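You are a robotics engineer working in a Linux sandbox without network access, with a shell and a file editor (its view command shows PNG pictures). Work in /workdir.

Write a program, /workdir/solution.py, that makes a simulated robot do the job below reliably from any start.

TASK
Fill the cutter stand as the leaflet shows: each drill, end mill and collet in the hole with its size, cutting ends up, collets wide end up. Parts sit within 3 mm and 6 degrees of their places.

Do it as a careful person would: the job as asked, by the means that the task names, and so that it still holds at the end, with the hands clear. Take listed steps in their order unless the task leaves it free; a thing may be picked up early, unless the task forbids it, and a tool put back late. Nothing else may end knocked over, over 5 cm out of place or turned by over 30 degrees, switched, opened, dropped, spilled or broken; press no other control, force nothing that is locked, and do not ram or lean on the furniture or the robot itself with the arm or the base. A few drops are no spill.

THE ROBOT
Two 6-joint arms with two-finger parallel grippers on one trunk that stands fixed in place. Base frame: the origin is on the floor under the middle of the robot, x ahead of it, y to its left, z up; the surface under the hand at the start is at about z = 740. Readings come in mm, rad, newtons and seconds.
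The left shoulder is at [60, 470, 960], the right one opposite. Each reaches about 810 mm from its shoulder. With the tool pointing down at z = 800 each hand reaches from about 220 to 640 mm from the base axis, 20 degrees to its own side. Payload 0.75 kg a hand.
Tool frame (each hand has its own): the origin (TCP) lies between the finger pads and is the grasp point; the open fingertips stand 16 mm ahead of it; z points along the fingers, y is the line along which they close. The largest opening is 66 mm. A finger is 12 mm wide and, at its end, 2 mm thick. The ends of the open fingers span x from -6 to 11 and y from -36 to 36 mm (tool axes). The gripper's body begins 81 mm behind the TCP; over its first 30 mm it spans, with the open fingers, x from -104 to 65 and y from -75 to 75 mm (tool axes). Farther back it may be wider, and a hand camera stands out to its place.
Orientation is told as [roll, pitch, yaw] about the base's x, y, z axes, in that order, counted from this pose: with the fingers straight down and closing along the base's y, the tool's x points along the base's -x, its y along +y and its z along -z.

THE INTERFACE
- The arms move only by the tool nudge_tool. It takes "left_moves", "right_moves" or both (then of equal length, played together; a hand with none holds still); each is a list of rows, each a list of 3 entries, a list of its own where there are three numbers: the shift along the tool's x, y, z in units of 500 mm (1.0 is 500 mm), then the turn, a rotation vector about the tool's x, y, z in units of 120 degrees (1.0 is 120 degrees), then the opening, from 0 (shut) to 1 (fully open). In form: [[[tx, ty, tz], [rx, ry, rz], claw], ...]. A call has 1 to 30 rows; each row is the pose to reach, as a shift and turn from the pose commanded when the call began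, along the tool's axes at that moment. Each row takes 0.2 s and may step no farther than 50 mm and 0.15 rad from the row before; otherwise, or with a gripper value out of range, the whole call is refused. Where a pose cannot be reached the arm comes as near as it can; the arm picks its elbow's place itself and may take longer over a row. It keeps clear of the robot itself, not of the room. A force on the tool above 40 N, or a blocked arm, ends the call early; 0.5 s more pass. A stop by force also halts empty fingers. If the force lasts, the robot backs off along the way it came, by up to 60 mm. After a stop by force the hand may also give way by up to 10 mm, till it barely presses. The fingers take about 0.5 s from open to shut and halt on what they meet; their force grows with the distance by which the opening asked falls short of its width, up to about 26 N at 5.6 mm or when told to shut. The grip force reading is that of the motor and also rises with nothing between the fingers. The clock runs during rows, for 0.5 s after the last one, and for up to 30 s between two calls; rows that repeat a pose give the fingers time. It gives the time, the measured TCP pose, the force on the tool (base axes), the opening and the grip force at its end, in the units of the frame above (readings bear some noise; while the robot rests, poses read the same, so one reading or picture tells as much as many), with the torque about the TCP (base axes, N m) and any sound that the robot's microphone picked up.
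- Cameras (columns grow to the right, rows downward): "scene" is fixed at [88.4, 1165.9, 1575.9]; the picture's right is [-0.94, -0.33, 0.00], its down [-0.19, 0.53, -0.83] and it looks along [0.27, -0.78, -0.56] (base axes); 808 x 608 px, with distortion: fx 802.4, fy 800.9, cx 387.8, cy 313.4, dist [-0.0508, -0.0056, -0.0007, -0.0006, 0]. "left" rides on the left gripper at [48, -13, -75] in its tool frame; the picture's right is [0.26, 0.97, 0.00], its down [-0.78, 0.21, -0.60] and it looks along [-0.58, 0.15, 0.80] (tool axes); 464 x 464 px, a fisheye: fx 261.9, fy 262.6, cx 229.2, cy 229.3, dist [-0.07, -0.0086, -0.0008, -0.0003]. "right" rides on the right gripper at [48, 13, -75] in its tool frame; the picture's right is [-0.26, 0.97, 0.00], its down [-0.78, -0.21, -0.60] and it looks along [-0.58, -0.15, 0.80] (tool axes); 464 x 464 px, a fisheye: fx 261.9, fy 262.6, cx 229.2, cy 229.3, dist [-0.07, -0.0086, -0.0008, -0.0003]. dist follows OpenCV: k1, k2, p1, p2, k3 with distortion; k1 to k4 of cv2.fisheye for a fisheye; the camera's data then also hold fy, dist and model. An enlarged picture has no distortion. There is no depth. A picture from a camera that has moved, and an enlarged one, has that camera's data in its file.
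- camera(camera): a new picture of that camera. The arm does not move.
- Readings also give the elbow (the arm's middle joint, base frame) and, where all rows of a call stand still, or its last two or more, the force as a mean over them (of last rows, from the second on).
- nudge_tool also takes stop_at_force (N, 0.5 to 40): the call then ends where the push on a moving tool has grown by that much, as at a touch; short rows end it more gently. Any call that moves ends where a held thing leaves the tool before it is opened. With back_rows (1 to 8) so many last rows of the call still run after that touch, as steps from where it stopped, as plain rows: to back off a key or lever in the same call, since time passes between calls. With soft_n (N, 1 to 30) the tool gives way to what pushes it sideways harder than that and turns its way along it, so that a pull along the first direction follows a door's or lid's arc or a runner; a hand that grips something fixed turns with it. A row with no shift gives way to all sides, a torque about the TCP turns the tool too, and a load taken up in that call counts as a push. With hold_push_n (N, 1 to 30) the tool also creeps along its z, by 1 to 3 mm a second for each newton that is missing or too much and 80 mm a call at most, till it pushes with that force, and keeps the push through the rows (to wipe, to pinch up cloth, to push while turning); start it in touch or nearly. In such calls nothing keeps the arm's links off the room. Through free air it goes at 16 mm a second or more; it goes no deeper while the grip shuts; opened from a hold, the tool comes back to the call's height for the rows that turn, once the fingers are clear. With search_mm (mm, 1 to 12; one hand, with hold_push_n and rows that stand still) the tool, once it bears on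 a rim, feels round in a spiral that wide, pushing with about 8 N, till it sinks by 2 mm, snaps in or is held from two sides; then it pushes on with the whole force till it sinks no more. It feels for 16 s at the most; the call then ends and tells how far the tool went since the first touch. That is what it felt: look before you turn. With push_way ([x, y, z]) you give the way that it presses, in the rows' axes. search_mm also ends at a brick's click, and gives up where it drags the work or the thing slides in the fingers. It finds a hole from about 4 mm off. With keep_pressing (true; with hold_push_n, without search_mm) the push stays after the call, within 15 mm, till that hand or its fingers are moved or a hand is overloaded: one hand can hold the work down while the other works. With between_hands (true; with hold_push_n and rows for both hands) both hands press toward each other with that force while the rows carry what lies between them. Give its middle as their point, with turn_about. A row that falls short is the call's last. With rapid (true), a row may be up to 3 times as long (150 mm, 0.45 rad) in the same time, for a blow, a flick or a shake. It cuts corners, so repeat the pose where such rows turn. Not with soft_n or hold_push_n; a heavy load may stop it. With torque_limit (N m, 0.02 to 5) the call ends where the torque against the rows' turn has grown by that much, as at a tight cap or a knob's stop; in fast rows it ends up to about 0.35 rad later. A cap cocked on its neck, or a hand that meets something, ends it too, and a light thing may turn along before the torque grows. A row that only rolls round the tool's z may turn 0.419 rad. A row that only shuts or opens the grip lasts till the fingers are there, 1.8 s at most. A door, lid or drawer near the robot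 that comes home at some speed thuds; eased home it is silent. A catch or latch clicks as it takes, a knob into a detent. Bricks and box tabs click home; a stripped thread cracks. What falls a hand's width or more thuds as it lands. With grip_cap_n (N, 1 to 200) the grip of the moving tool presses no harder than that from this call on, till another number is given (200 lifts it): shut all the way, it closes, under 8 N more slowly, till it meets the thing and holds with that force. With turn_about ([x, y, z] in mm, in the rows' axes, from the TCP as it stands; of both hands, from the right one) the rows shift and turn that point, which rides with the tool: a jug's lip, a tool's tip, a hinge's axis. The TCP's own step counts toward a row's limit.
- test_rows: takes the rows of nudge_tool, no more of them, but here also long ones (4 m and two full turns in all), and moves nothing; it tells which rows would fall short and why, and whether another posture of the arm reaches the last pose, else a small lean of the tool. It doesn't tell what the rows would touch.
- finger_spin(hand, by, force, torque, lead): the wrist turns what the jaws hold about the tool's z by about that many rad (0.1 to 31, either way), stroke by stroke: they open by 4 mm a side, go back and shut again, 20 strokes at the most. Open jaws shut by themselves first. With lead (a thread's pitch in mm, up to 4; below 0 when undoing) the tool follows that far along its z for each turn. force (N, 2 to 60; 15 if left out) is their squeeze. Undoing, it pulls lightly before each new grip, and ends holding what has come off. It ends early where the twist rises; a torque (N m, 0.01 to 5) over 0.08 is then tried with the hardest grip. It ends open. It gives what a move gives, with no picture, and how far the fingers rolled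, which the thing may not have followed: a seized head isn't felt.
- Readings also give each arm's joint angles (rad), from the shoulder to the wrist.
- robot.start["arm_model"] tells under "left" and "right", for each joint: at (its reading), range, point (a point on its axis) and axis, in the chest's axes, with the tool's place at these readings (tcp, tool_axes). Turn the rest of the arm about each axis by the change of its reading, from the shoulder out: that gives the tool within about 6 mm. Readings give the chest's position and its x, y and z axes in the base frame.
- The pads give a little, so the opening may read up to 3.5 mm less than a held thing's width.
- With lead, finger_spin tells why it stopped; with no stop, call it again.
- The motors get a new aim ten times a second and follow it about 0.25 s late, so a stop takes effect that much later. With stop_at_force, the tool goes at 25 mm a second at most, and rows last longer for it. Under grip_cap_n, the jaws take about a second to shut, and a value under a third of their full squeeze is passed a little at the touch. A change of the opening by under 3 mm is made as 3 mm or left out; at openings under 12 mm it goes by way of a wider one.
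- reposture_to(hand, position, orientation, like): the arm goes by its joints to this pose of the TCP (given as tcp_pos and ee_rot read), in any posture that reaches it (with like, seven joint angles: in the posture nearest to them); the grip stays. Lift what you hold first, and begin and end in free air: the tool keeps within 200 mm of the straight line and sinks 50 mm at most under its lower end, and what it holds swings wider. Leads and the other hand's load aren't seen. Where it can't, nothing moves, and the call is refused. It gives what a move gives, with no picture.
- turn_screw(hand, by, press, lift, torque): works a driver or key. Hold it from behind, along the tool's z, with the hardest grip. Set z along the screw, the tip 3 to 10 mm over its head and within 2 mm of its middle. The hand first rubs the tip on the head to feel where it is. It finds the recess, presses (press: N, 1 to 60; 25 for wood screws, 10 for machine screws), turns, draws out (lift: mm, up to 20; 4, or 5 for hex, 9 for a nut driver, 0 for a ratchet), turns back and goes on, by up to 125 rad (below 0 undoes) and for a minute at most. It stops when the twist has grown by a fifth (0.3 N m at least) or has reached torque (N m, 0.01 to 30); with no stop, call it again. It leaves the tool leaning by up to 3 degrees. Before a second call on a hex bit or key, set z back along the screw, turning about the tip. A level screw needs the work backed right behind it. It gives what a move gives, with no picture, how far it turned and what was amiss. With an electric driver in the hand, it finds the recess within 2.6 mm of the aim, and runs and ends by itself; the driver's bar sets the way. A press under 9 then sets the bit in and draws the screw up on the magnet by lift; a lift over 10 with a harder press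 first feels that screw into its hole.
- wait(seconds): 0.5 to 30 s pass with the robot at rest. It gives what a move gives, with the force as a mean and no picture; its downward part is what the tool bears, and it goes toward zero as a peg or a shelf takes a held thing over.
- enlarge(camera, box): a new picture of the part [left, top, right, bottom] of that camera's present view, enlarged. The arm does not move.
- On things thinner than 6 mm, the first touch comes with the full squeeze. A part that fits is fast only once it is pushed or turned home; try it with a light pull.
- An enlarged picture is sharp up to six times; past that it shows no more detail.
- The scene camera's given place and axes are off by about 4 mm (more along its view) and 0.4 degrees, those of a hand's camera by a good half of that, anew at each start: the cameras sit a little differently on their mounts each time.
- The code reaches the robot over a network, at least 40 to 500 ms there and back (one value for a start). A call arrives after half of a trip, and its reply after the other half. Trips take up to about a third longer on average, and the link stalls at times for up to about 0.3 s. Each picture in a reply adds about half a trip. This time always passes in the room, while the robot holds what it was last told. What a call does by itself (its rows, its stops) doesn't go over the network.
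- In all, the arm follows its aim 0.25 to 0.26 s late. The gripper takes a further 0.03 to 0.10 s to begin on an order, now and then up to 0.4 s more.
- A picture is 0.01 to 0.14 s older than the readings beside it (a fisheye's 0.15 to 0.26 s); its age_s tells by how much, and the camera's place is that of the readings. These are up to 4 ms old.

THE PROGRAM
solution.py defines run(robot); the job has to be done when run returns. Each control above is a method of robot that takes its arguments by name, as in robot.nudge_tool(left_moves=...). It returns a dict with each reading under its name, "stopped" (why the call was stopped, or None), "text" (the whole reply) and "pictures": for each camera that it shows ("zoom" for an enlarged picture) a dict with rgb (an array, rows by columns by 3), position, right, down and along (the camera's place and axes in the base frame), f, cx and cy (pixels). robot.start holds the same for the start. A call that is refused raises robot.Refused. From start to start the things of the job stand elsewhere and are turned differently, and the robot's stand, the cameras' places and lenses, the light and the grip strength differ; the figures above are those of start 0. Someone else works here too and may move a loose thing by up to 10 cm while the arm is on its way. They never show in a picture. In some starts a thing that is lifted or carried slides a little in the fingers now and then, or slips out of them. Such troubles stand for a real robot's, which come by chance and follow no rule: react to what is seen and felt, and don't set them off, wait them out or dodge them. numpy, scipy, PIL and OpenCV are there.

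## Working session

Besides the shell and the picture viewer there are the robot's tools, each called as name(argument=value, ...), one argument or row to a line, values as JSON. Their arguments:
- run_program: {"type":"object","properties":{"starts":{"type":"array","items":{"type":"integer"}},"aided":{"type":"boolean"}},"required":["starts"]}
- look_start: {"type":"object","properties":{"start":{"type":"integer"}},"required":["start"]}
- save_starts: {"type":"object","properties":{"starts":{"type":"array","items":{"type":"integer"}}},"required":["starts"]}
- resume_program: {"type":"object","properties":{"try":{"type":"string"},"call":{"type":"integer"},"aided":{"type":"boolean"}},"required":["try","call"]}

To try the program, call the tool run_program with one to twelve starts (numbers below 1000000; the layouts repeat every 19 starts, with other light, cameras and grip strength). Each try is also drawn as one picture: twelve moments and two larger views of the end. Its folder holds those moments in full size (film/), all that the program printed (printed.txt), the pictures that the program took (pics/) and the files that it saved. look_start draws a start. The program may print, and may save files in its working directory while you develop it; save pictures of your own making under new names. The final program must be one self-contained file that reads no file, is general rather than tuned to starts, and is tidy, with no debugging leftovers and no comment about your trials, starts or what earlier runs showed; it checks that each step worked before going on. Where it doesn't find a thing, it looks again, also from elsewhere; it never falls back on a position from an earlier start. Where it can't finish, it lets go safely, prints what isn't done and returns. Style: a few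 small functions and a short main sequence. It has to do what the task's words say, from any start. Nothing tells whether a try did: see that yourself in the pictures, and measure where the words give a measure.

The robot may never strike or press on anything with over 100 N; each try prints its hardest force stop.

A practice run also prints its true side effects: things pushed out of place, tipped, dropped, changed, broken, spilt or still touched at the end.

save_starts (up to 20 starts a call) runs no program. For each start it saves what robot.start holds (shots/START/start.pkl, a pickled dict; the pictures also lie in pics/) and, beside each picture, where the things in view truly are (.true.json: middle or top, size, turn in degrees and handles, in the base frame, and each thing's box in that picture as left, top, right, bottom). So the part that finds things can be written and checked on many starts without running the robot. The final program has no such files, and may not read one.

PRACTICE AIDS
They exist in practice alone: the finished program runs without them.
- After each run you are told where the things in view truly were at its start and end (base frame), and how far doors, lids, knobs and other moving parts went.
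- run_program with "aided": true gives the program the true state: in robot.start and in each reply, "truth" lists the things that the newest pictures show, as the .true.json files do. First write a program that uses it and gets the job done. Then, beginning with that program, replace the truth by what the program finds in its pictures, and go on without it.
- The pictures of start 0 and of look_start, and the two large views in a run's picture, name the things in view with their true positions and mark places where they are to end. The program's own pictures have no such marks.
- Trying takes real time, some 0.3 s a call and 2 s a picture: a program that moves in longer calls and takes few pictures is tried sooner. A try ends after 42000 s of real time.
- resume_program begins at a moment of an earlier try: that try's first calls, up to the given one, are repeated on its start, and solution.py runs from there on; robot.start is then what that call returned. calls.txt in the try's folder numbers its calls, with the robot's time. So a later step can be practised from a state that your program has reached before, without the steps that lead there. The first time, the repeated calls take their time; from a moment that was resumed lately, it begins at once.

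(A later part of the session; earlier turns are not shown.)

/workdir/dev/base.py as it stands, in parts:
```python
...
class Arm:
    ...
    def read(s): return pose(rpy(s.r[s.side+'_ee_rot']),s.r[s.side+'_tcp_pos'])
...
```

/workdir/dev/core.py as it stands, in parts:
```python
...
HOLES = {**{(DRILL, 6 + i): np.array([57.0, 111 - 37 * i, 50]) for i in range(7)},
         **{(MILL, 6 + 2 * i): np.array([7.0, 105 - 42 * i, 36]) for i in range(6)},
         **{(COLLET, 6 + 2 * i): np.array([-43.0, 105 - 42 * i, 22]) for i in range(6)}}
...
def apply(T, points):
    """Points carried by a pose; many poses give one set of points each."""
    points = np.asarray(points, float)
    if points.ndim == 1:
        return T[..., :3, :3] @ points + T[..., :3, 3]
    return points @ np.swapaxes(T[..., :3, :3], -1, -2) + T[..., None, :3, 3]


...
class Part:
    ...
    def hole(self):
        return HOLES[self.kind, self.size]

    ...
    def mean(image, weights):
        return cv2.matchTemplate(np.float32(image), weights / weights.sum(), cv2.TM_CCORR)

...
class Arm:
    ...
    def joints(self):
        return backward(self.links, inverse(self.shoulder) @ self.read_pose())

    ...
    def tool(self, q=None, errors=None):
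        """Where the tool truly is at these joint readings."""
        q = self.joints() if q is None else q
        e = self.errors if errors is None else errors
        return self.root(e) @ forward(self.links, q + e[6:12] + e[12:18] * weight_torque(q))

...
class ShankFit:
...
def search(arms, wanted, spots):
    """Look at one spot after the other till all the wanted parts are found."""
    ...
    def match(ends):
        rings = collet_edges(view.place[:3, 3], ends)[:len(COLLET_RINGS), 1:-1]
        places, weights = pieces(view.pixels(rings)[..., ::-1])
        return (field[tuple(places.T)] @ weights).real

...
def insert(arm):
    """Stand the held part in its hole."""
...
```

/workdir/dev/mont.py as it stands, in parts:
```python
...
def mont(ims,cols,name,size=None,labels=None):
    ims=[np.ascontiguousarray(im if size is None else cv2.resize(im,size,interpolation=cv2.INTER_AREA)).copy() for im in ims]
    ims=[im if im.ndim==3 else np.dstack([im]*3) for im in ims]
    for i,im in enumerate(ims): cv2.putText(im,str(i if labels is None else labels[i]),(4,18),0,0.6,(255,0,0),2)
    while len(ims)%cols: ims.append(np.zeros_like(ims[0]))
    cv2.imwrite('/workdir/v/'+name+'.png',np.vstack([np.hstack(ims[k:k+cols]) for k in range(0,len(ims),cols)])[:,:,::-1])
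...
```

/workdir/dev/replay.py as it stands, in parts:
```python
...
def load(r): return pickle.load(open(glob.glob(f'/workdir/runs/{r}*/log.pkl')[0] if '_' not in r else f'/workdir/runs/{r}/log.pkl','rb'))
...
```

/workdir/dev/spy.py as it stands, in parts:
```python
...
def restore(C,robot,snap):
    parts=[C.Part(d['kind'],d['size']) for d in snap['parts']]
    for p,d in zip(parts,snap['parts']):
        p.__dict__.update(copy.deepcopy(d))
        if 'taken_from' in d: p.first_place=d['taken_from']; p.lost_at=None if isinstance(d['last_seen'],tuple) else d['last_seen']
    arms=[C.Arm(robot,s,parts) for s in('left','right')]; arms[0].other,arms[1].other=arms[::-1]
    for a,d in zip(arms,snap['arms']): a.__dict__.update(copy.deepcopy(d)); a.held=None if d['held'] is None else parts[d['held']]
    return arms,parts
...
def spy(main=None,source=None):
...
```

View /workdir/runs/033_start140/film.png

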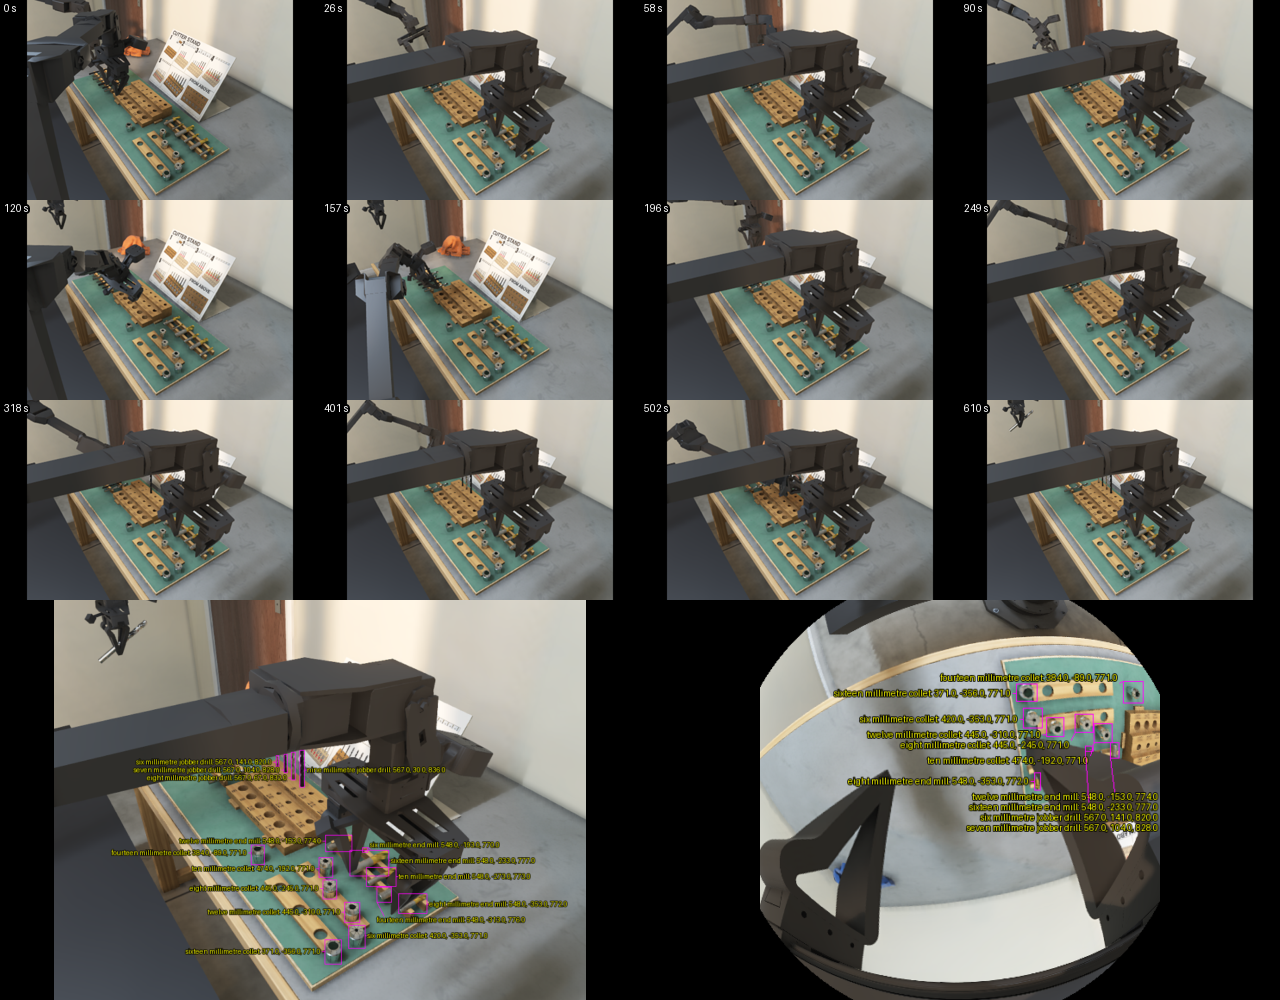

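View /workdir/runs/033_start139/film.png

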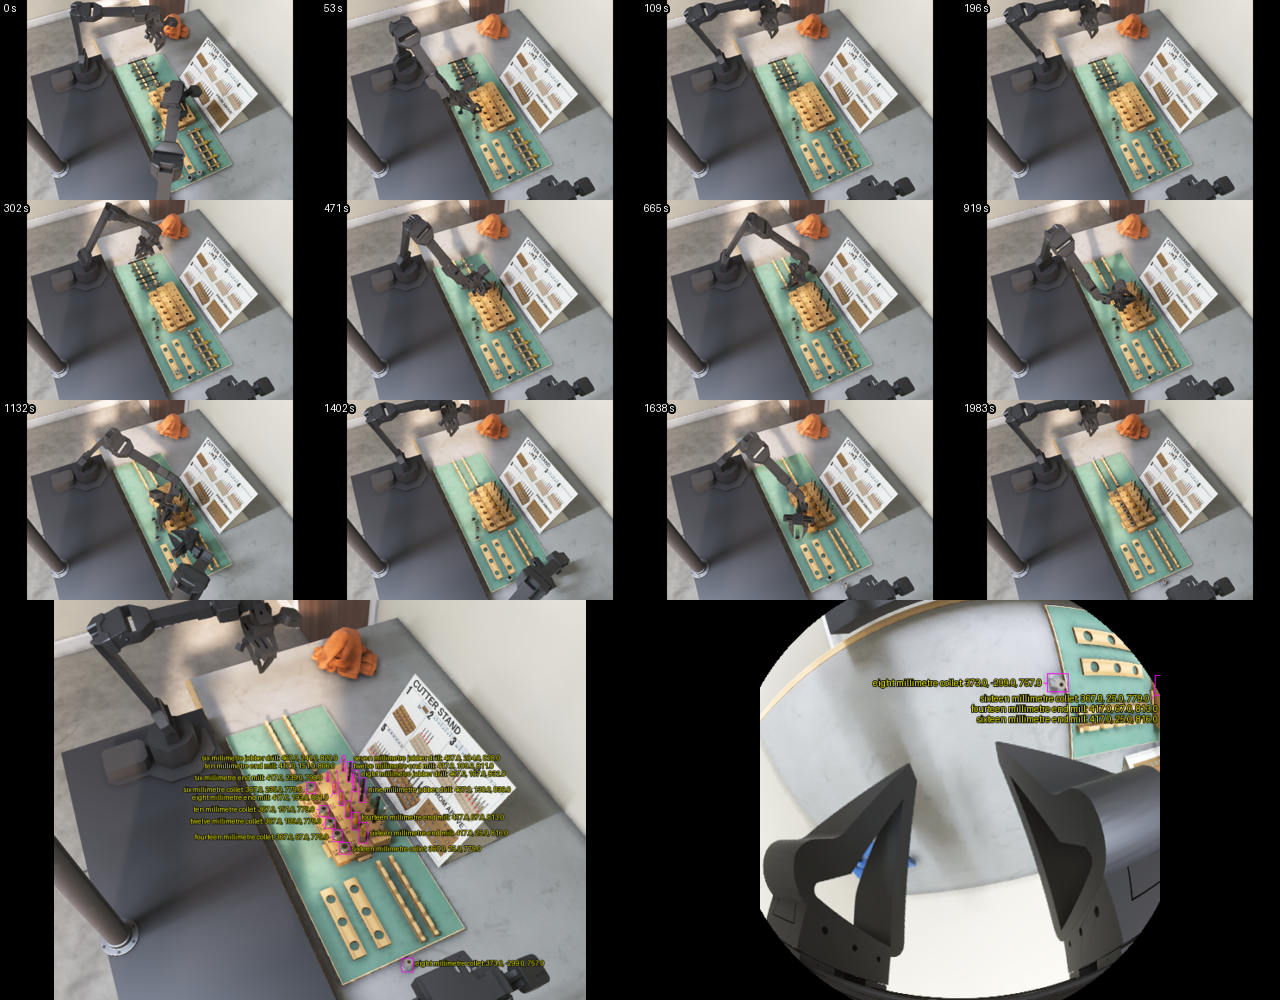

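```bash
cd /workdir && sed -n 235,272p runs/033_start140/calls.txt | tr '\n' ';' ; echo; ls runs/033_start140/pics | grep png | tail -30 | tr '\n' ' '; cat dev/mont.py; cat runs/033_start140/pics/299_left.json; head -c 600 runs/033_start140/printed.txt
```

```text
235 493.9 s wait;236 495.0 s wait;237 497.9 s nudge_tool;238 499.9 s nudge_tool;239 501.1 s wait;240 501.1 s camera;241 502.3 s wait;242 503.4 s wait;243 506.2 s nudge_tool;244 508.5 s nudge_tool;245 509.6 s wait;246 509.7 s camera;247 510.8 s wait;248 511.9 s wait;249 514.0 s nudge_tool;250 515.1 s wait;251 515.2 s camera;252 516.3 s wait;253 517.4 s wait;254 518.6 s wait;255 518.7 s camera;256 519.9 s wait;257 521.0 s wait;258 523.4 s nudge_tool;259 524.4 s wait;260 524.5 s camera;261 525.7 s wait;262 526.8 s wait;263 534.1 s nudge_tool;264 537.5 s nudge_tool;265 538.6 s wait;266 539.7 s wait;267 542.3 s nudge_tool;268 543.4 s wait;269 544.5 s wait;270 547.1 s nudge_tool;271 548.2 s wait;272 549.3 s wait;
145_zoom.png 151_left.png 160_left.png 161_zoom.png 167_zoom.png 172_left.png 178_left.png 187_left.png 188_zoom.png 192_zoom.png 198_left.png 203_left.png 212_left.png 213_zoom.png 218_zoom.png 223_left.png 229_left.png 237_left.png 238_zoom.png 244_zoom.png 249_left.png 255_left.png 263_left.png 264_zoom.png 270_zoom.png 278_left.png 285_left.png 290_left.png 294_left.png 299_left.png import cv2, numpy as np
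def mont(ims,cols,name,size=None,labels=None):
    ims=[np.ascontiguousarray(im if size is None else cv2.resize(im,size,interpolation=cv2.INTER_AREA)).copy() for im in ims]
    ims=[im if im.ndim==3 else np.dstack([im]*3) for im in ims]
    for i,im in enumerate(ims): cv2.putText(im,str(i if labels is None else labels[i]),(4,18),0,0.6,(255,0,0),2)
    while len(ims)%cols: ims.append(np.zeros_like(ims[0]))
    cv2.imwrite('/workdir/v/'+name+'.png',np.vstack([np.hstack(ims[k:k+cols]) for k in range(0,len(ims),cols)])[:,:,::-1])
def ortho(view,x0,x1,y0,y1,z,step=0.5,grid=20):
    from core import patch
    g=patch([(x0+x1)/2,(y0+y1)/2,z],int((x1-x0)/step),int((y1-y0)/step),step)
    im=(view.sample(g)*view.shows(g)[...,None]).astype(np.uint8).copy()
    if grid:
        ov=im.copy()
        for x in np.arange(np.ceil(x0/grid)*grid,x1,grid):
            r=int(round((x1-x)/step-.5)); cv2.line(ov,(0,r),(im.shape[1],r),(255,0,255),1); cv2.putText(im,'%d'%x,(0,r-2),0,.4,(255,255,0)); cv2.putText(ov,'%d'%x,(0,r-2),0,.4,(255,255,0))
        for y in np.arange(np.ceil(y0/grid)*grid,y1,grid):
            c=int(round((y1-y)/step-.5)); cv2.line(ov,(c,0),(c,im.shape[0]),(255,0,255),1); cv2.putText(im,'%d'%y,(c+1,im.shape[0]-4),0,.35,(255,255,0)); cv2.putText(ov,'%d'%y,(c+1,im.shape[0]-4),0,.35,(255,255,0))
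        im=cv2.addWeighted(im,.7,ov,.3,0)
    return im
COL=[(220,0,0),(0,150,0),(0,0,230),(200,140,0),(160,0,200),(0,170,170)]
def plot(series,w=300,h=380):
    im=np.full((h,w,3),255,np.uint8); X=np.concatenate([s[0] for s in series]); Y=np.concatenate([s[1] for s in series])
    fx=lambda x:(30+(x-X.min())/max(np.ptp(X),1e-9)*(w-40)); fy=lambda y:(h-20-(y-Y.min())/max(np.ptp(Y),1e-9)*(h-40))
    def ticks(A):
        st=10**np.floor(np.log10(max(np.ptp(A),1e-9)/2)); st*=5 if np.ptp(A)/st>12 else 1; return np.arange(np.ceil(A.min()/st)*st,A.max(),st)
    for t in ticks(X): cv2.line(im,(int(fx(t)),0),(int(fx(t)),h),(225,)*3); cv2.putText(im,'%g'%t,(int(fx(t))-8,h-5),0,.35,(0,0,0))
    for t in ticks(Y): cv2.line(im,(0,int(fy(t))),(w,int(fy(t))),(225,)*3); cv2.putText(im,'%g'%t,(0,int(fy(t))),0,.35,(0,0,0))
    for i,(x,y) in enumerate(series):
        P=np.c_[fx(np.asarray(x)),fy(np.asarray(y))].astype(np.int32); cv2.polylines(im,[P],False,COL[i%6],1,cv2.LINE_AA)
        for p in P: cv2.circle(im,tuple(int(v) for v in p),1,COL[i%6],-1)
    return im
{"position": [488.6, -33.4, 875.1], "right": [0.3463, 0.9017, -0.2586], "down": [-0.0672, 0.2988, 0.952], "along": [0.9357, -0.3122, 0.1641], "f": 261.9, "cx": 229.2, "cy": 229.3, "fy": 262.6, "dist": [-0.07, -0.0086, -0.0008, -0.0003], "model": "fisheye", "age_s": 0.223}Trouble: the 12 mm drill has left the fingers
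Trouble: the 12 mm drill has left the fingers
Trouble: the 12 mm drill has left the fingers
Trouble: the 12 mm drill has left the fingers
Trouble: the 12 mm drill has left the fingers
Trouble: the 12 mm drill has left the fingers
Trouble: the 12 mm drill has left the fingers
Trouble: the 12 mm drill has left the fingers
Trouble: the 12 mm drill has left the fingers
Trouble: the 12 mm drill has left the fingers
Trouble: the 12 mm drill has left the fingers
Trouble: the 12 mm drill has left the fingers
Trouble: the 12 mm drill has left the fingers
Tr
```

View /workdir/runs/033_start136/film.png

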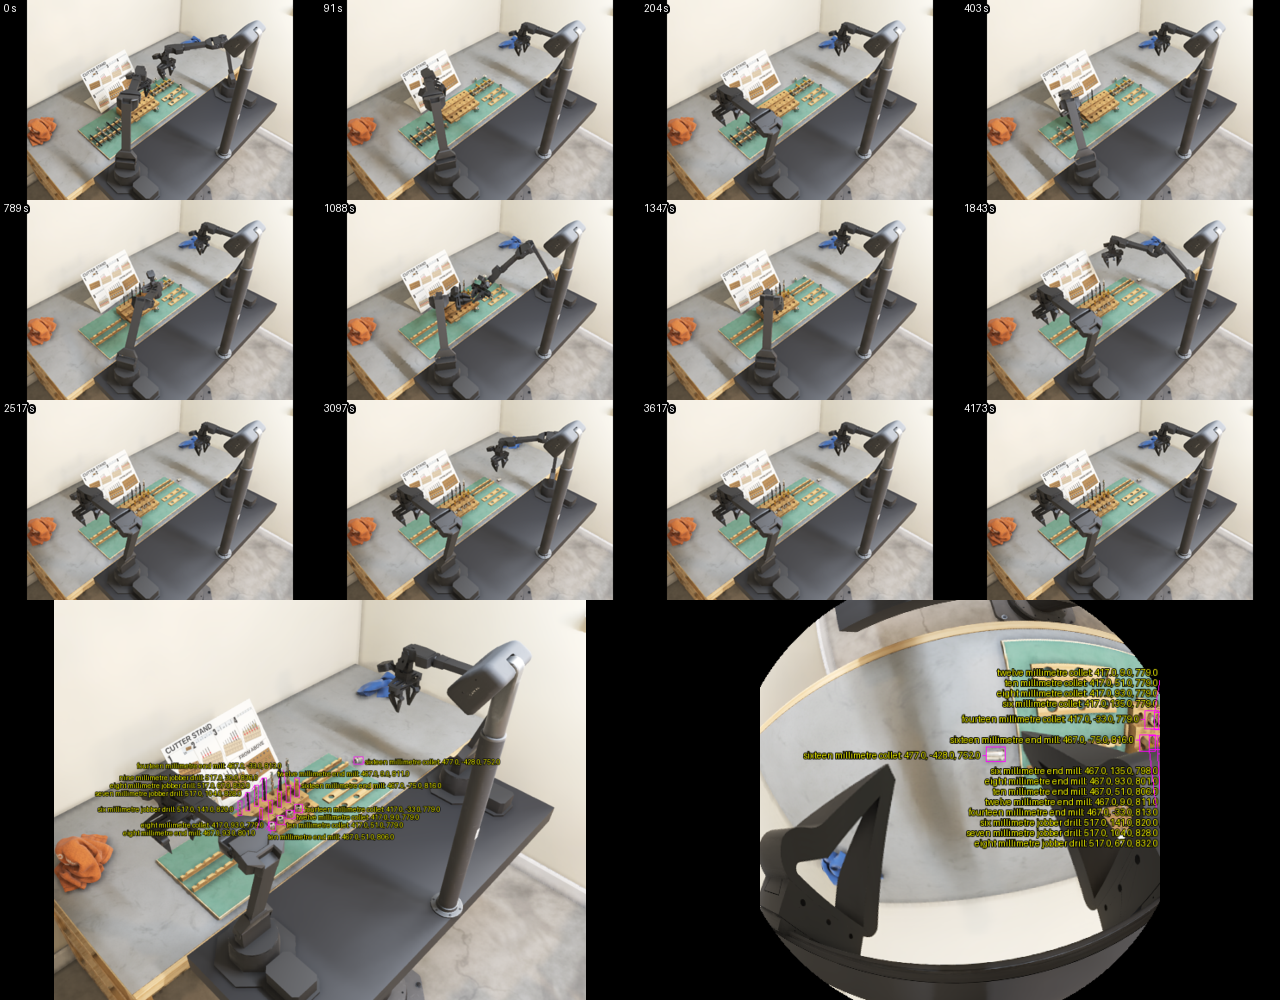

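```bash
cd /workdir && cat > dev/pp.py <<'E'
"""usage: pp.py run first last  - montage of a try's own pictures"""
import sys,glob,cv2,os; sys.path.insert(0,'/workdir/dev')
from mont import mont
r,a,b=sys.argv[1],int(sys.argv[2]),int(sys.argv[3])
fs=[f for f in sorted(glob.glob(f'/workdir/runs/{r}/pics/*.png'),key=lambda f:int(os.path.basename(f).split('_')[0])) if a<=int(os.path.basename(f).split('_')[0])<=b]
mont([cv2.imread(f)[:,:,::-1] for f in fs],min(len(fs),4),'a',(420,420),[os.path.basename(f)[:-4] for f in fs])
E
python3 dev/pp.py 033_start140 250 300; sed -n 205,237p runs/033_start140/calls.txt | tr '\n' ';'; cat dev/rec.py; cat dev/e4.py
```

```text
205 426.7 s nudge_tool;206 430.9 s nudge_tool;207 433.1 s nudge_tool;208 433.2 s enlarge;209 436.7 s nudge_tool;210 438.1 s nudge_tool;211 441.0 s nudge_tool;212 442.1 s wait;213 442.2 s camera;214 444.4 s nudge_tool;215 451.1 s nudge_tool;216 452.9 s nudge_tool;217 454.0 s wait;218 454.1 s camera;219 456.6 s nudge_tool;220 459.0 s nudge_tool;221 460.6 s nudge_tool;222 463.7 s nudge_tool;223 470.5 s nudge_tool;224 472.9 s nudge_tool;225 474.0 s wait;226 474.1 s camera;227 474.3 s enlarge;228 476.6 s nudge_tool;229 479.2 s nudge_tool;230 483.4 s nudge_tool;231 485.4 s nudge_tool;232 485.5 s enlarge;233 488.6 s nudge_tool;234 492.9 s nudge_tool;235 493.9 s wait;236 495.0 s wait;237 497.9 s nudge_tool;"""Development only: records every call of a run."""
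import pickle, time, numpy as np
class Rec:
    def __init__(s,robot): s._r=robot; s.start=robot.start; s.Refused=robot.Refused; s.calls=[]; s.notes=[]
    def __getattr__(s,name):
        def f(**kw):
            r=getattr(s._r,name)(**kw); s.calls.append((name,kw,r)); return r
        return f
    def note(s,tag,**kw): s.notes.append(dict(kw,tag=tag,call=len(s.calls)))
    def save(s): pickle.dump(dict(start=s.start,calls=s.calls,notes=s.notes),open('log.pkl','wb'))
def stand_of(truth):
    return np.array([t for t in truth if t['name']=='twelve millimetre end mill'][0]['centre'])*[1,1,0]+[-39,183,754]
"""Practice harness: lets go of parts while they are carried, to exercise the recovery."""
import numpy as np
def make(names,seed,drops=1):
  def main(C,robot,say,arms,parts):
    rng=np.random.default_rng(seed); st={'left':0}
    f=C.Arm.send
    def send(arm,commands):
        if arm.held and not arm.other.held and st['left'] and len(commands)>9 and arm.opening==0 and rng.random()<.45:
            st['left']-=1; k=int(rng.integers(3,len(commands)-2))
            f(arm,commands[:k]); say('  DROP',arm.held,C.apply(arm.tool(),arm.grasp).ravel())
            arm.opening=2*arm.held.radius+4; f(arm,[arm.command]*4); arm.opening=0; f(arm,[arm.command]*4)
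            raise C.Trouble('let go by the harness')
        f(arm,commands)
    C.Arm.send=send
    for p in parts:
        if not p.seated and (names is None or (p.kind,p.size) in names):
            st['left']=drops
            g=C.find_again
            def once(arms,part,n=[0]):
                try: g(arms,part)
                except C.Trouble: raise KeyError
            C.find_again=once
            try: C.persist(C.step_home,arms,p)
            except KeyError: say('  NOT FOUND',p)
            C.find_again=g
            from spy import true_of
            say('RESULT',p,p.seated)
    for a in arms: a.park()
    print([str(p) for p in parts if not p.seated])
  return main
```

View /workdir/v/a.png

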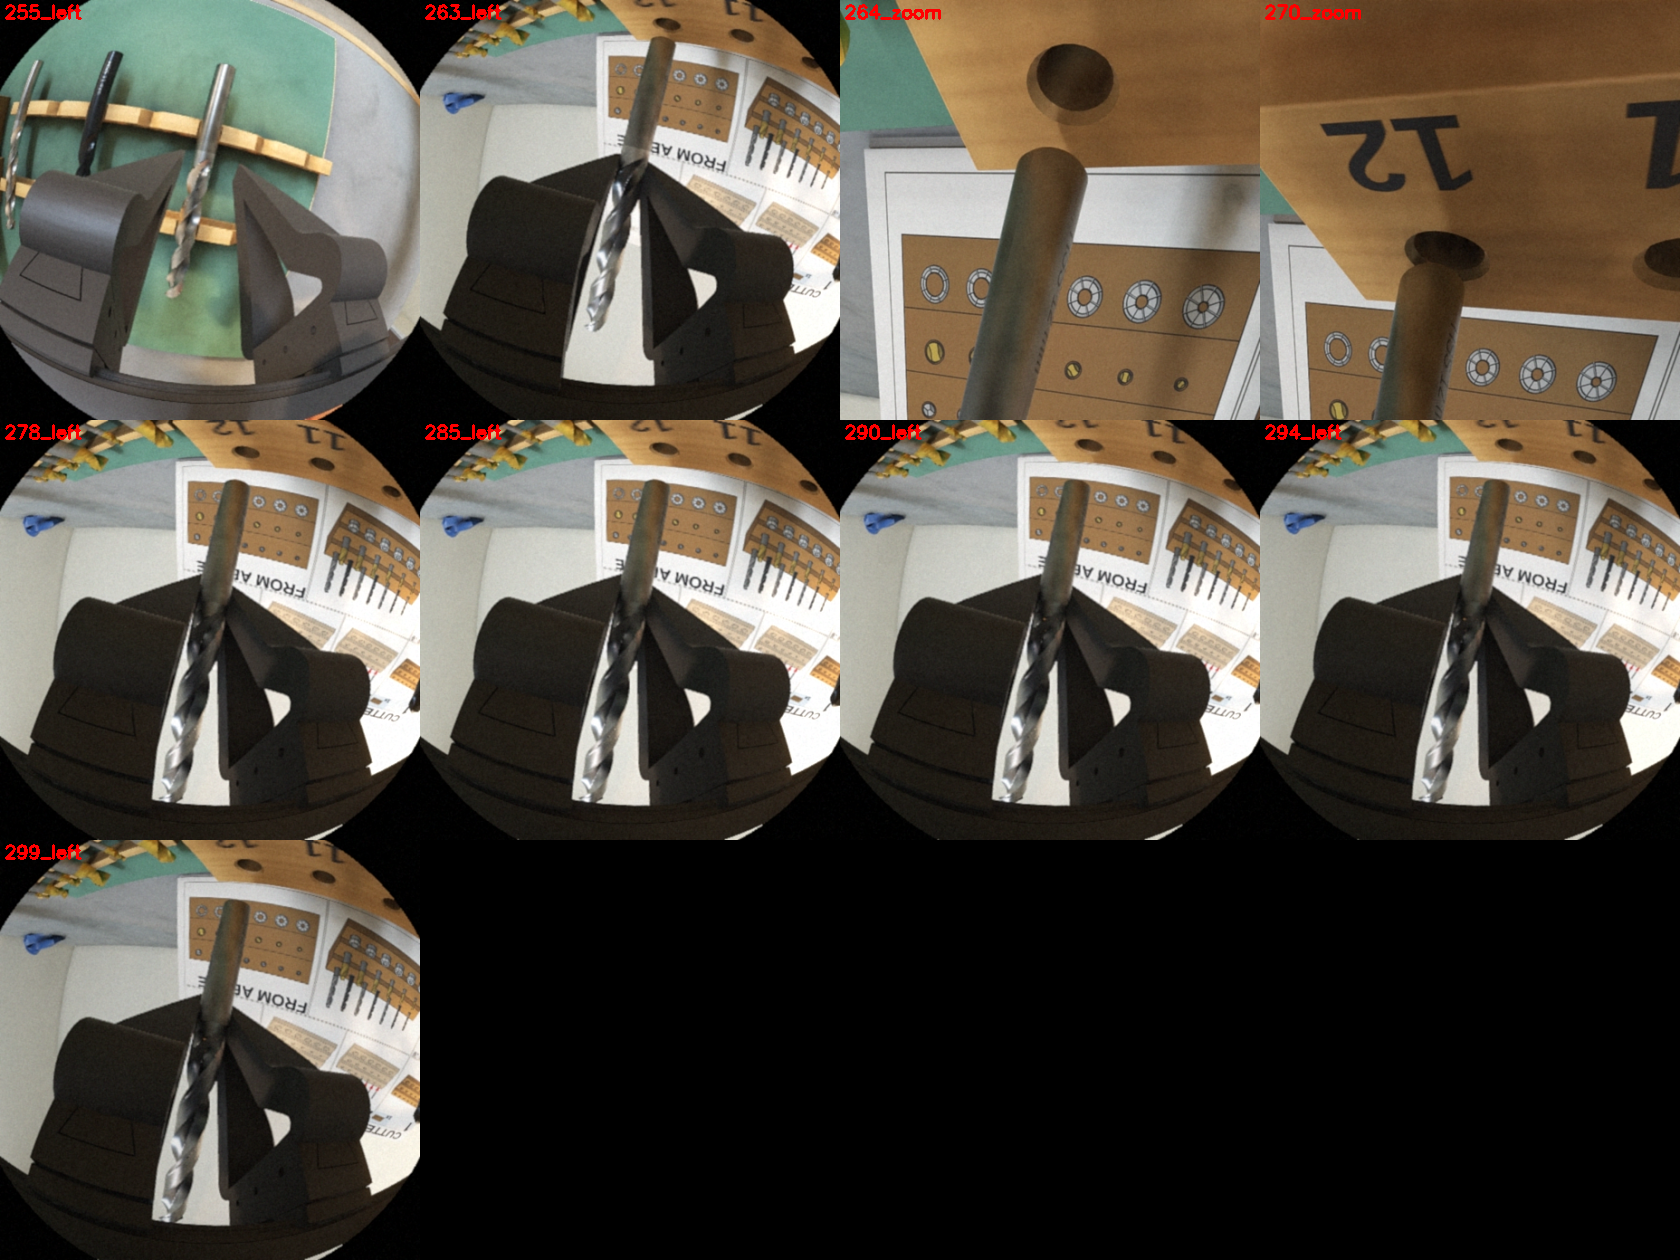

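```bash
cd /workdir && grep -n "12 mm drill" -A14 runs/032_start122/out.txt | sed -n 16,75p | cut -c1-170; python3 - <<'E'
import glob,re,collections
c=collections.defaultdict(list)
for f in sorted(glob.glob('runs/029_*/out.txt')+glob.glob('runs/032_*/out.txt')):
    cur=None
    for l in open(f):
        m=re.search(r'take (\w) (\d+ mm [a-z ]+) \[.*\] (\S+)',l)
        if m: cur=[m.group(1),m.group(3),0,f[5:17]]; c[m.group(2)].append(cur)
        if cur and ('sink False' in l or 'swivelled True' in l): cur[2]+=1
for k,v in c.items():
    print(k,len(v),'retries',sum(x[2] for x in v),collections.Counter((x[1]) for x in v).most_common(5) if 'drill' in k else '')
E
```

```text
--
69:[218] take l 12 mm drill [-104.3  318.6   20.3   46.7  318.9   20.3] 70/32/5
70-[223]   pre [0.72, 0.8]
71-[226]   gap l 11.2
72-[232]   held l [0.88, 0.85, 0.85] foot moved [0.2 0.3 0.3] gap 11.2
73-[235]   sink False stirred [-0.4 -3.7 -1.3]
74-[243]   held l [0.88, 0.88, 0.88, 0.9, 0.88, 0.87] foot moved [-3.9  0.   5.6] gap 11.2
75:[243] PRINT Trouble: the 12 mm drill cannot be stood up as it is held
76-[245]   set down [-103.7  318.    20.2   47.3  316.9   20.2]
77:[250] take l 12 mm drill [-103.7  318.    20.2   47.3  316.9   20.2] 70/32/5
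78-[254]   pre [0.77, 0.8]
79-[257]   gap l 10.9
80-[263]   held l [0.9, 0.87, 0.87] foot moved [-0.   0.9  0. ] gap 11.2
81-[266]   sink False stirred [ 1.1 -3.9 -1.6]
82-[274]   held l [0.89, 0.88, 0.88, 0.9, 0.88, 0.88] foot moved [-2.7 -0.5  3.3] gap 11.2
83-[277]   sink False stirred [ 1.  -4.9 -1.4]
84-[285]   held l [0.86, 0.86, 0.86, 0.88, 0.86, 0.86] foot moved [-3.3 -0.1  3.6] gap 11.2
85:[285] PRINT Trouble: the 12 mm drill cannot be stood up as it is held
86-[287]   set down [-103.7  318.    20.2   47.3  316.9   20.2]
87:[292] take l 12 mm drill [-103.7  318.    20.2   47.3  316.9   20.2] 70/32/5
88-[296]   pre [0.78, 0.81]
89-[299]   gap l 10.9
90-[305]   held l [0.9, 0.88, 0.88] foot moved [0.4 0.4 0.1] gap 10.9
91-[308]   sink False stirred [ 0.7 -4.5 -1.3]
92-[316]   held l [0.86, 0.84, 0.84, 0.88, 0.86, 0.86] foot moved [-2.4 -0.4  3.3] gap 10.9
93-[318]   sink True  [ 1.2 -0.  -3.9]
94-[319]   sink True  [  0.3   1.2 -14.9]
95-[320]   swivelled False [0.72] [-0.   0.2 -0.2  0.2  0. ]
96-[321]   sink True  [ -0.4   0.6 -26.1]
97:[325]   seated 12 mm drill True [0.84]
98-[325] take l 11 mm drill [-101.7  248.    19.6   40.3  248.8   19.6] 70/28/5
99-[330]   pre [0.88, 0.86]
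100-[333]   gap l 9.9
101-[339]   held l [0.91, 0.91, 0.91] foot moved [-0.1  0.9  0.2] gap 9.9
102-[342]   sink True stirred [ 0.4 -0.  -8.2]
103-[343]   sink True  [ 0.1 -0.  -8.7]
104-[344]   swivelled False [0.91] [ 0.1 -0.1 -0.2 -0.1  0. ]
105-[345]   sink True  [  0.6  -0.1 -26.6]
106-[349]   seated 11 mm drill True [0.91]
107-[349] take l 10 mm drill [-100.4  177.5   18.9   32.6  178.9   18.9] 70/28/5
108-[354]   pre [0.74, 0.8]
109-[357]   gap l 8.6
110-[363]   held l [0.78, 0.8, 0.79] foot moved [ 0.   1.1 -0.4] gap 8.6
111-[366]   sink True stirred [ 0.3  0.1 -7.6]
9 mm drill 25 retries 2 [('62/42/5', 11), ('70/32/5', 6), ('62/32/5', 4), ('62/24/5', 2), ('70/28/5', 1)]
8 mm drill 24 retries 8 [('56/28/5', 21), ('56/24/5', 2), ('70/24/5', 1)]
7 mm drill 24 retries 0 [('56/36/5', 11), ('56/32/5', 7), ('56/24/5', 3), ('56/28/5', 2), ('62/36/5', 1)]
6 mm drill 24 retries 0 [('50/36/5', 22), ('56/24/5', 1), ('50/32/5', 1)]
12 mm drill 27 retries 6 [('70/32/5', 8), ('70/28/5', 7), ('70/36/5', 5), ('70/24/5', 4), ('70/42/5', 2)]
11 mm drill 25 retries 7 [('62/24/5', 8), ('70/28/5', 6), ('70/32/5', 5), ('70/24/5', 2), ('70/36/5', 2)]
10 mm drill 26 retries 3 [('62/24/5', 14), ('70/28/5', 7), ('70/24/5', 3), ('50/24/5', 2)]
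16 mm end mill 24 retries 4 
14 mm end mill 24 retries 4 
12 mm end mill 25 retries 0 
10 mm end mill 24 retries 4 
8 mm end mill 24 retries 4 
6 mm end mill 27 retries 6 
6 mm collet 46 retries 0 
8 mm collet 44 retries 0 
10 mm collet 27 retries 0 
12 mm collet 29 retries 0 
14 mm collet 26 retries 0 
16 mm collet 25 retries 8 
```

```bash
cd /workdir && cat dev/trk.py; python3 dev/trk.py 032_start122 '12 mm drill' 2>&1 | head -60
```

```text
"""usage: trk.py run 'name part'  - prints where the truth of a thing changes"""
from replay import *
L=load(sys.argv[1]); last=None
for k,(n,kw,x) in enumerate(L['calls']):
    t=next((t for t in x.get('truth') or [] if sys.argv[2] in t['name'] and t['name'].startswith(sys.argv[2][:3])),None)
    if t and (last is None or np.abs(np.subtract(t['centre'],last)).max()>2): print(k+1,x.get('t'),t['centre'],t['tilt']); last=t['centre']
```

```bash
cd /workdir && cat > dev/t70.py <<'E'
"""Lateral error of the foot (by the model) at each stage of entering a hole."""
from replay import *
import re
np.set_printoptions(precision=1,suppress=True,linewidth=200)
rows=[]
for r in sorted(glob.glob('/workdir/runs/032_*')):
    r=r.split('/')[-1]; L=load(r); S=pickle.load(open(f'/workdir/runs/{r}/snaps.pkl','rb'))
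    from spy import restore
    lines=open(f'/workdir/runs/{r}/out.txt').read().split('\n')
    views=[n for n in L['notes'] if n['tag']=='view']
    class R: start=S['start']
    for i,l in enumerate(lines):
        if ' sink ' in l and ' held ' in lines[i-1]:
            k0=int(re.match(r'\[(\d+)',lines[i-1]).group(1)); k1=int(re.match(r'\[(\d+)',l).group(1))
            later=min(k for k in S['snaps'] if k>=k1) if any(k>=k1 for k in S['snaps']) else None
            if later is None: continue
            arms,parts=restore(core,R,S['snaps'][later]); side=lines[i-1].split()[2]; arm=arms[side=='r']
            n=[n for n in views if n['call']<=k0][-1]; hole=HOLES[n['held']]
            nx=[n for n in views if n['call']>k1 and n['held'] and n['side']==arm.side][:1]
            grasp=nx[0]['grasp'] if nx and nx[0]['held']==n['held'] else None
            if grasp is None: continue
            P=[]
            for k in range(k0,k1+1):
                arm.reply=[c[2] for c in L['calls'][:k] if 'left_tcp_pos' in c[2]][-1]
                P.append(apply(arm.tool(),grasp[0])-hole)
            rows.append((r,k0,n['held'],side,'True' in l,'stirred' in l,P,arm.joints()))
pickle.dump(rows,open('/workdir/dev/t70.pkl','wb'))
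E
cd dev && python3 t70.py && python3 - <<'E'
import pickle,numpy as np
np.set_printoptions(precision=1,suppress=True,linewidth=200)
R=pickle.load(open('t70.pkl','rb')); print(len(R))
for r,k,p,s,ok,st,P,q in R:
    if not ok or (p==('drill',12)): print(r[4:],k,p,s,ok,st,*P,np.round(q,2))
for kind in('drill','end mill'):
    A=np.array([x[6][1] for x in R if x[2][0]==kind]); print(kind,len(A),A.mean(0),A.std(0),'stirred',np.mean([x[5] for x in R if x[2][0]==kind]))
E
```

```text
179
start100 226 ('drill', 12) l True False [-0.8 -1.7 10.9] [-1.7  2.2  2.4] [-1.1  0.9 -7.3] [-0.9 -0.4  0.8  1.3  0.5 -1.6]
start109 222 ('drill', 12) l True False [-0.5  0.2  8.8] [-1.6  0.9  3.3] [-0.5  0.4 -4.8] [-0.8 -0.4  0.9  1.5  0.5 -1.8]
start110 134 ('drill', 9) l False True [-1.8  0.5 12. ] [-1.1 -0.3  5.4] [ 0.3  0.1 -1.3] [ 1.9 -3.  -1.5] [-0.9 -0.7  1.2  1.1  0.8 -1.6]
start110 235 ('drill', 12) l False True [-2.7 -0.2 12.9] [-1.2  0.2  1.7] [-0.5 -1.3 -1. ] [ 1.8 -3.6 -1.3] [-1.  -0.5  1.   1.3  0.6 -1.6]
start110 242 ('drill', 12) l True False [-2.1  3.5  7.8] [-2.4  1.1  1.6] [-0.3  0.5 -5.1] [-1.  -0.5  1.   1.4  0.6 -1.6]
start111 161 ('drill', 8) l False True [ 2.1 -1.6 10.3] [-1.   1.4  3.4] [ 0.7 -0.3 -1.7] [ 2.4 -2.4 -2.1] [-0.9 -0.6  1.2  1.5  0.7 -2. ]
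start111 168 ('drill', 8) l False True [0.6 0.6 9.7] [-1.3  1.9  2.9] [ 2.2 -1.  -0.5] [ 2.  -2.  -2.3] [-0.9 -0.6  1.2  1.4  0.6 -1.9]
start111 175 ('drill', 8) l False True [0.7 1.1 9.4] [1.2 0.6 3. ] [ 2.  -0.7 -2.5] [ 3.2 -3.5 -2.6] [-0.9 -0.6  1.1  1.4  0.6 -1.9]
start111 182 ('drill', 8) l False True [1.2 1.1 9.9] [-2.9 -0.   3.1] [ 0.1 -0.8 -2.3] [ 0.5 -2.6 -2.7] [-0.9 -0.6  1.2  1.4  0.6 -1.9]
start111 189 ('drill', 8) l False True [-1.1  0.6 10.5] [-1.2  0.9  4.8] [ 0.2  0.4 -2.3] [ 1.8 -2.9 -2.6] [-0.9 -0.6  1.2  1.4  0.6 -1.9]
start111 196 ('drill', 8) l False True [-1.   2.3 10.3] [-0.3 -0.9  3.8] [-0.  -1.  -2.5] [ 1.8 -4.2 -2.5] [-0.9 -0.6  1.1  1.4  0.6 -1.9]
start111 276 ('drill', 12) l True False [ 0.7 -1.  11.8] [-0.2  0.4  4.7] [-0.1  0.6 -6.3] [-0.9 -0.3  0.7  1.3  0.4 -1.5]
start111 325 ('drill', 10) l False True [ 0.1 -0.6 12.3] [-1.3  1.6  4.5] [ 0.2 -2.8 -1.6] [ 1.1 -3.9 -1.8] [-0.9 -0.4  0.7  1.2  0.8 -1.7]
start111 528 ('end mill', 8) l False True [-2.2  1.8 11.7] [-1.5  0.7  3.6] [-0.3  0.3 -2.8] [ 1.8 -2.2 -3. ] [-0.9 -0.7  1.3  1.1  0.7 -1.8]
start111 581 ('end mill', 6) l False True [ 0.4 -1.3 10.6] [-2.4 -0.3  3.4] [ 0.6 -1.  -1.4] [ 2.5 -3.5 -1.6] [-0.8 -0.8  1.5  1.2  0.6 -1.9]
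start111 588 ('end mill', 6) l False True [ 0.8  1.2 10.1] [-0.8  1.4  4. ] [ 0.6 -0.2 -2.5] [ 2.7 -2.3 -2.9] [-0.8 -0.8  1.4  1.1  0.7 -1.8]
start112 245 ('drill', 12) r True False [-0.1 -2.  11.5] [-1.2 -2.4  3.5] [ 0.1 -0.2 -5.5] [ 0.9 -0.7  1.5 -1.8  0.8  2.3]
start113 222 ('drill', 12) l True True [ 0.5  0.7 11.2] [-2.   1.1  3.4] [ 1. -0. -3.] [-0.8  0.  -9. ] [-0.9 -0.4  0.8  1.2  0.5 -1.6]
start116 232 ('drill', 12) l True False [ 1.4  0.6 11.9] [-1.2  0.9  3.6] [ 0.5  0.7 -5.6] [-1.1 -0.7  1.4  1.4  0.9 -2. ]
start117 153 ('drill', 8) l False True [ 0.3 -1.6 11.1] [ 0.2 -0.1  5.6] [ 0.7 -2.   0. ] [ 3.7 -2.4 -0.3] [-0.9 -0.7  1.4  1.7  0.7 -2.1]
start117 234 ('drill', 12) l True False [ 0.8  0.5 10.9] [-0.9  1.7  3.3] [-1.7  1.4 -7.4] [-1.  -0.4  0.7  0.6  0.6 -0.8]
start117 284 ('drill', 10) l False True [-4.8  0.2 22. ] [-1.8 -0.9  4.7] [-0.6  0.2 -1.3] [ 0.9 -2.6 -1.4] [-1.1 -0.4  0.9  1.3  0.9 -1.8]
start117 291 ('drill', 10) l False True [ 0.3 -0.7  9.4] [0.3 0.4 5.5] [-0.6  0.6 -3.2] [ 1.5 -3.3 -3.3] [-1.1 -0.4  0.9  1.3  0.9 -1.8]
start117 537 ('end mill', 6) l False True [ 1.9  0.3 36.2] [-0.3  0.4  5.9] [ 0.3 -0.4 -1. ] [ 2.4 -4.1 -1.3] [-0.9 -0.8  1.6  1.3  0.7 -2. ]
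start121 226 ('drill', 12) l True False [-2.1  1.4  9.3] [-1.3  1.   2. ] [-1.8  1.4 -9.5] [-0.9 -0.3  0.7  1.2  0.4 -1.4]
start121 451 ('end mill', 10) l False True [-1.3 -1.  11.9] [-0.3 -1.1  5.6] [ 0.8 -2.2  0.8] [ 2.3 -4.2  0.7] [-0.9 -0.6  1.3  1.5  0.6 -2. ]
start122 232 ('drill', 12) l False True [-2.2  0.2  8.6] [-0.1  1.3  2.2] [-0.5 -0.1 -1.3] [-0.4 -3.7 -1.3] [-1.  -0.3  0.5  0.6  0.4 -0.7]
start122 263 ('drill', 12) l False True [-1.3 -0.6 10.4] [-2.1  1.7  5.6] [ 0.3  0.3 -1. ] [ 1.1 -3.9 -1.6] [-1.  -0.3  0.5  0.6  0.4 -0.7]
start122 274 ('drill', 12) l False True [-5.1 -3.  21.5] [-2.4  0.8  4.8] [-1.1 -1.4 -1.2] [ 1.  -4.9 -1.4] [-1.  -0.2  0.3  0.4  0.6 -0.5]
start122 305 ('drill', 12) l False True [-0.8 -0.2 12. ] [ 0.5 -0.8  8.7] [-0.7  0.9 -1.3] [ 0.7 -4.5 -1.3] [-1.  -0.3  0.5  0.6  0.4 -0.7]
start122 316 ('drill', 12) l True False [-4.9  1.2 13.3] [-1.9  1.7  4.1] [ 1.2 -0.  -3.9] [-1.  -0.2  0.3  0.5  0.6 -0.6]
start122 400 ('end mill', 16) l False True [-1.2  0.3  8.1] [-1.3  0.1  5.1] [ 0.5 -1.7 -1.1] [ 1.1 -4.8 -1.3] [-1.1 -0.4  0.7  0.8  0.5 -1. ]
start122 407 ('end mill', 16) l False True [0.7 0.1 9. ] [-1.3  3.   1.1] [ 1.  -0.2 -1.4] [ 1.1 -3.4 -1.3] [-1.1 -0.4  0.7  0.8  0.6 -1. ]
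start125 224 ('drill', 12) l True False [0.6 2.4 9.7] [-0.7  2.5  2.9] [ 0.4  0.1 -4. ] [-1.  -0.5  1.   1.3  0.6 -1.6]
start125 336 ('end mill', 14) r False True [-1.9 -1.8  9.5] [-1.1 -0.4  2.6] [-0.   0.6 -0.6] [ 0.5  2.7 -0.6] [ 1.2 -0.5  1.  -1.4  1.   2. ]
start126 232 ('drill', 12) l True False [ 0.5  1.3 10.3] [-0.1 -0.2  5.7] [-1.2  1.7 -7.9] [-1.  -0.6  1.1  1.2  0.7 -1.6]
drill 99 [-1.   0.6  3.9] [0.8 0.9 1.2] stirred 0.45454545454545453
end mill 80 [-0.8  0.4  4.3] [0.8 1.2 1.4] stirred 0.325
```

```bash
cd /workdir && cat > solution.py <<'E'
import sys; sys.path.insert(0,'/workdir/dev')
from spy import spy
def main(C,robot,say):
    f=C.print; n=[0]
    def pr(*a):
        f(*a); n[0]+=1
        if n[0]>7 or 'not to be found' in a[0]: raise KeyError
    C.print=pr
    C.run(robot)
run=spy(main)
E
grep -h "sink" runs/032_*/out.txt runs/029_*/out.txt | awk '{z=$NF; gsub(/\]/,"",z); if (z+0<-15 || 0) c["deep " $3 " " $4]++; else c["shallow " $3]++} END{for(k in c) print k,c[k]}' | sort | head -20; grep -h -A1 "swivelled False" runs/032_*/out.txt runs/029_*/out.txt | grep sink | awk '{print $3, ($4=="stirred")}' | sort | uniq -c;  grep -h "swivelled" runs/032_*/out.txt runs/029_*/out.txt | awk '{print $3}' | sort | uniq -c
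```

```text
deep False stirred 1
deep True [ 284
deep True stirred 3
shallow False 55
shallow True 934
      1 False 1
    306 True 0
      3 True 1
    310 False
```

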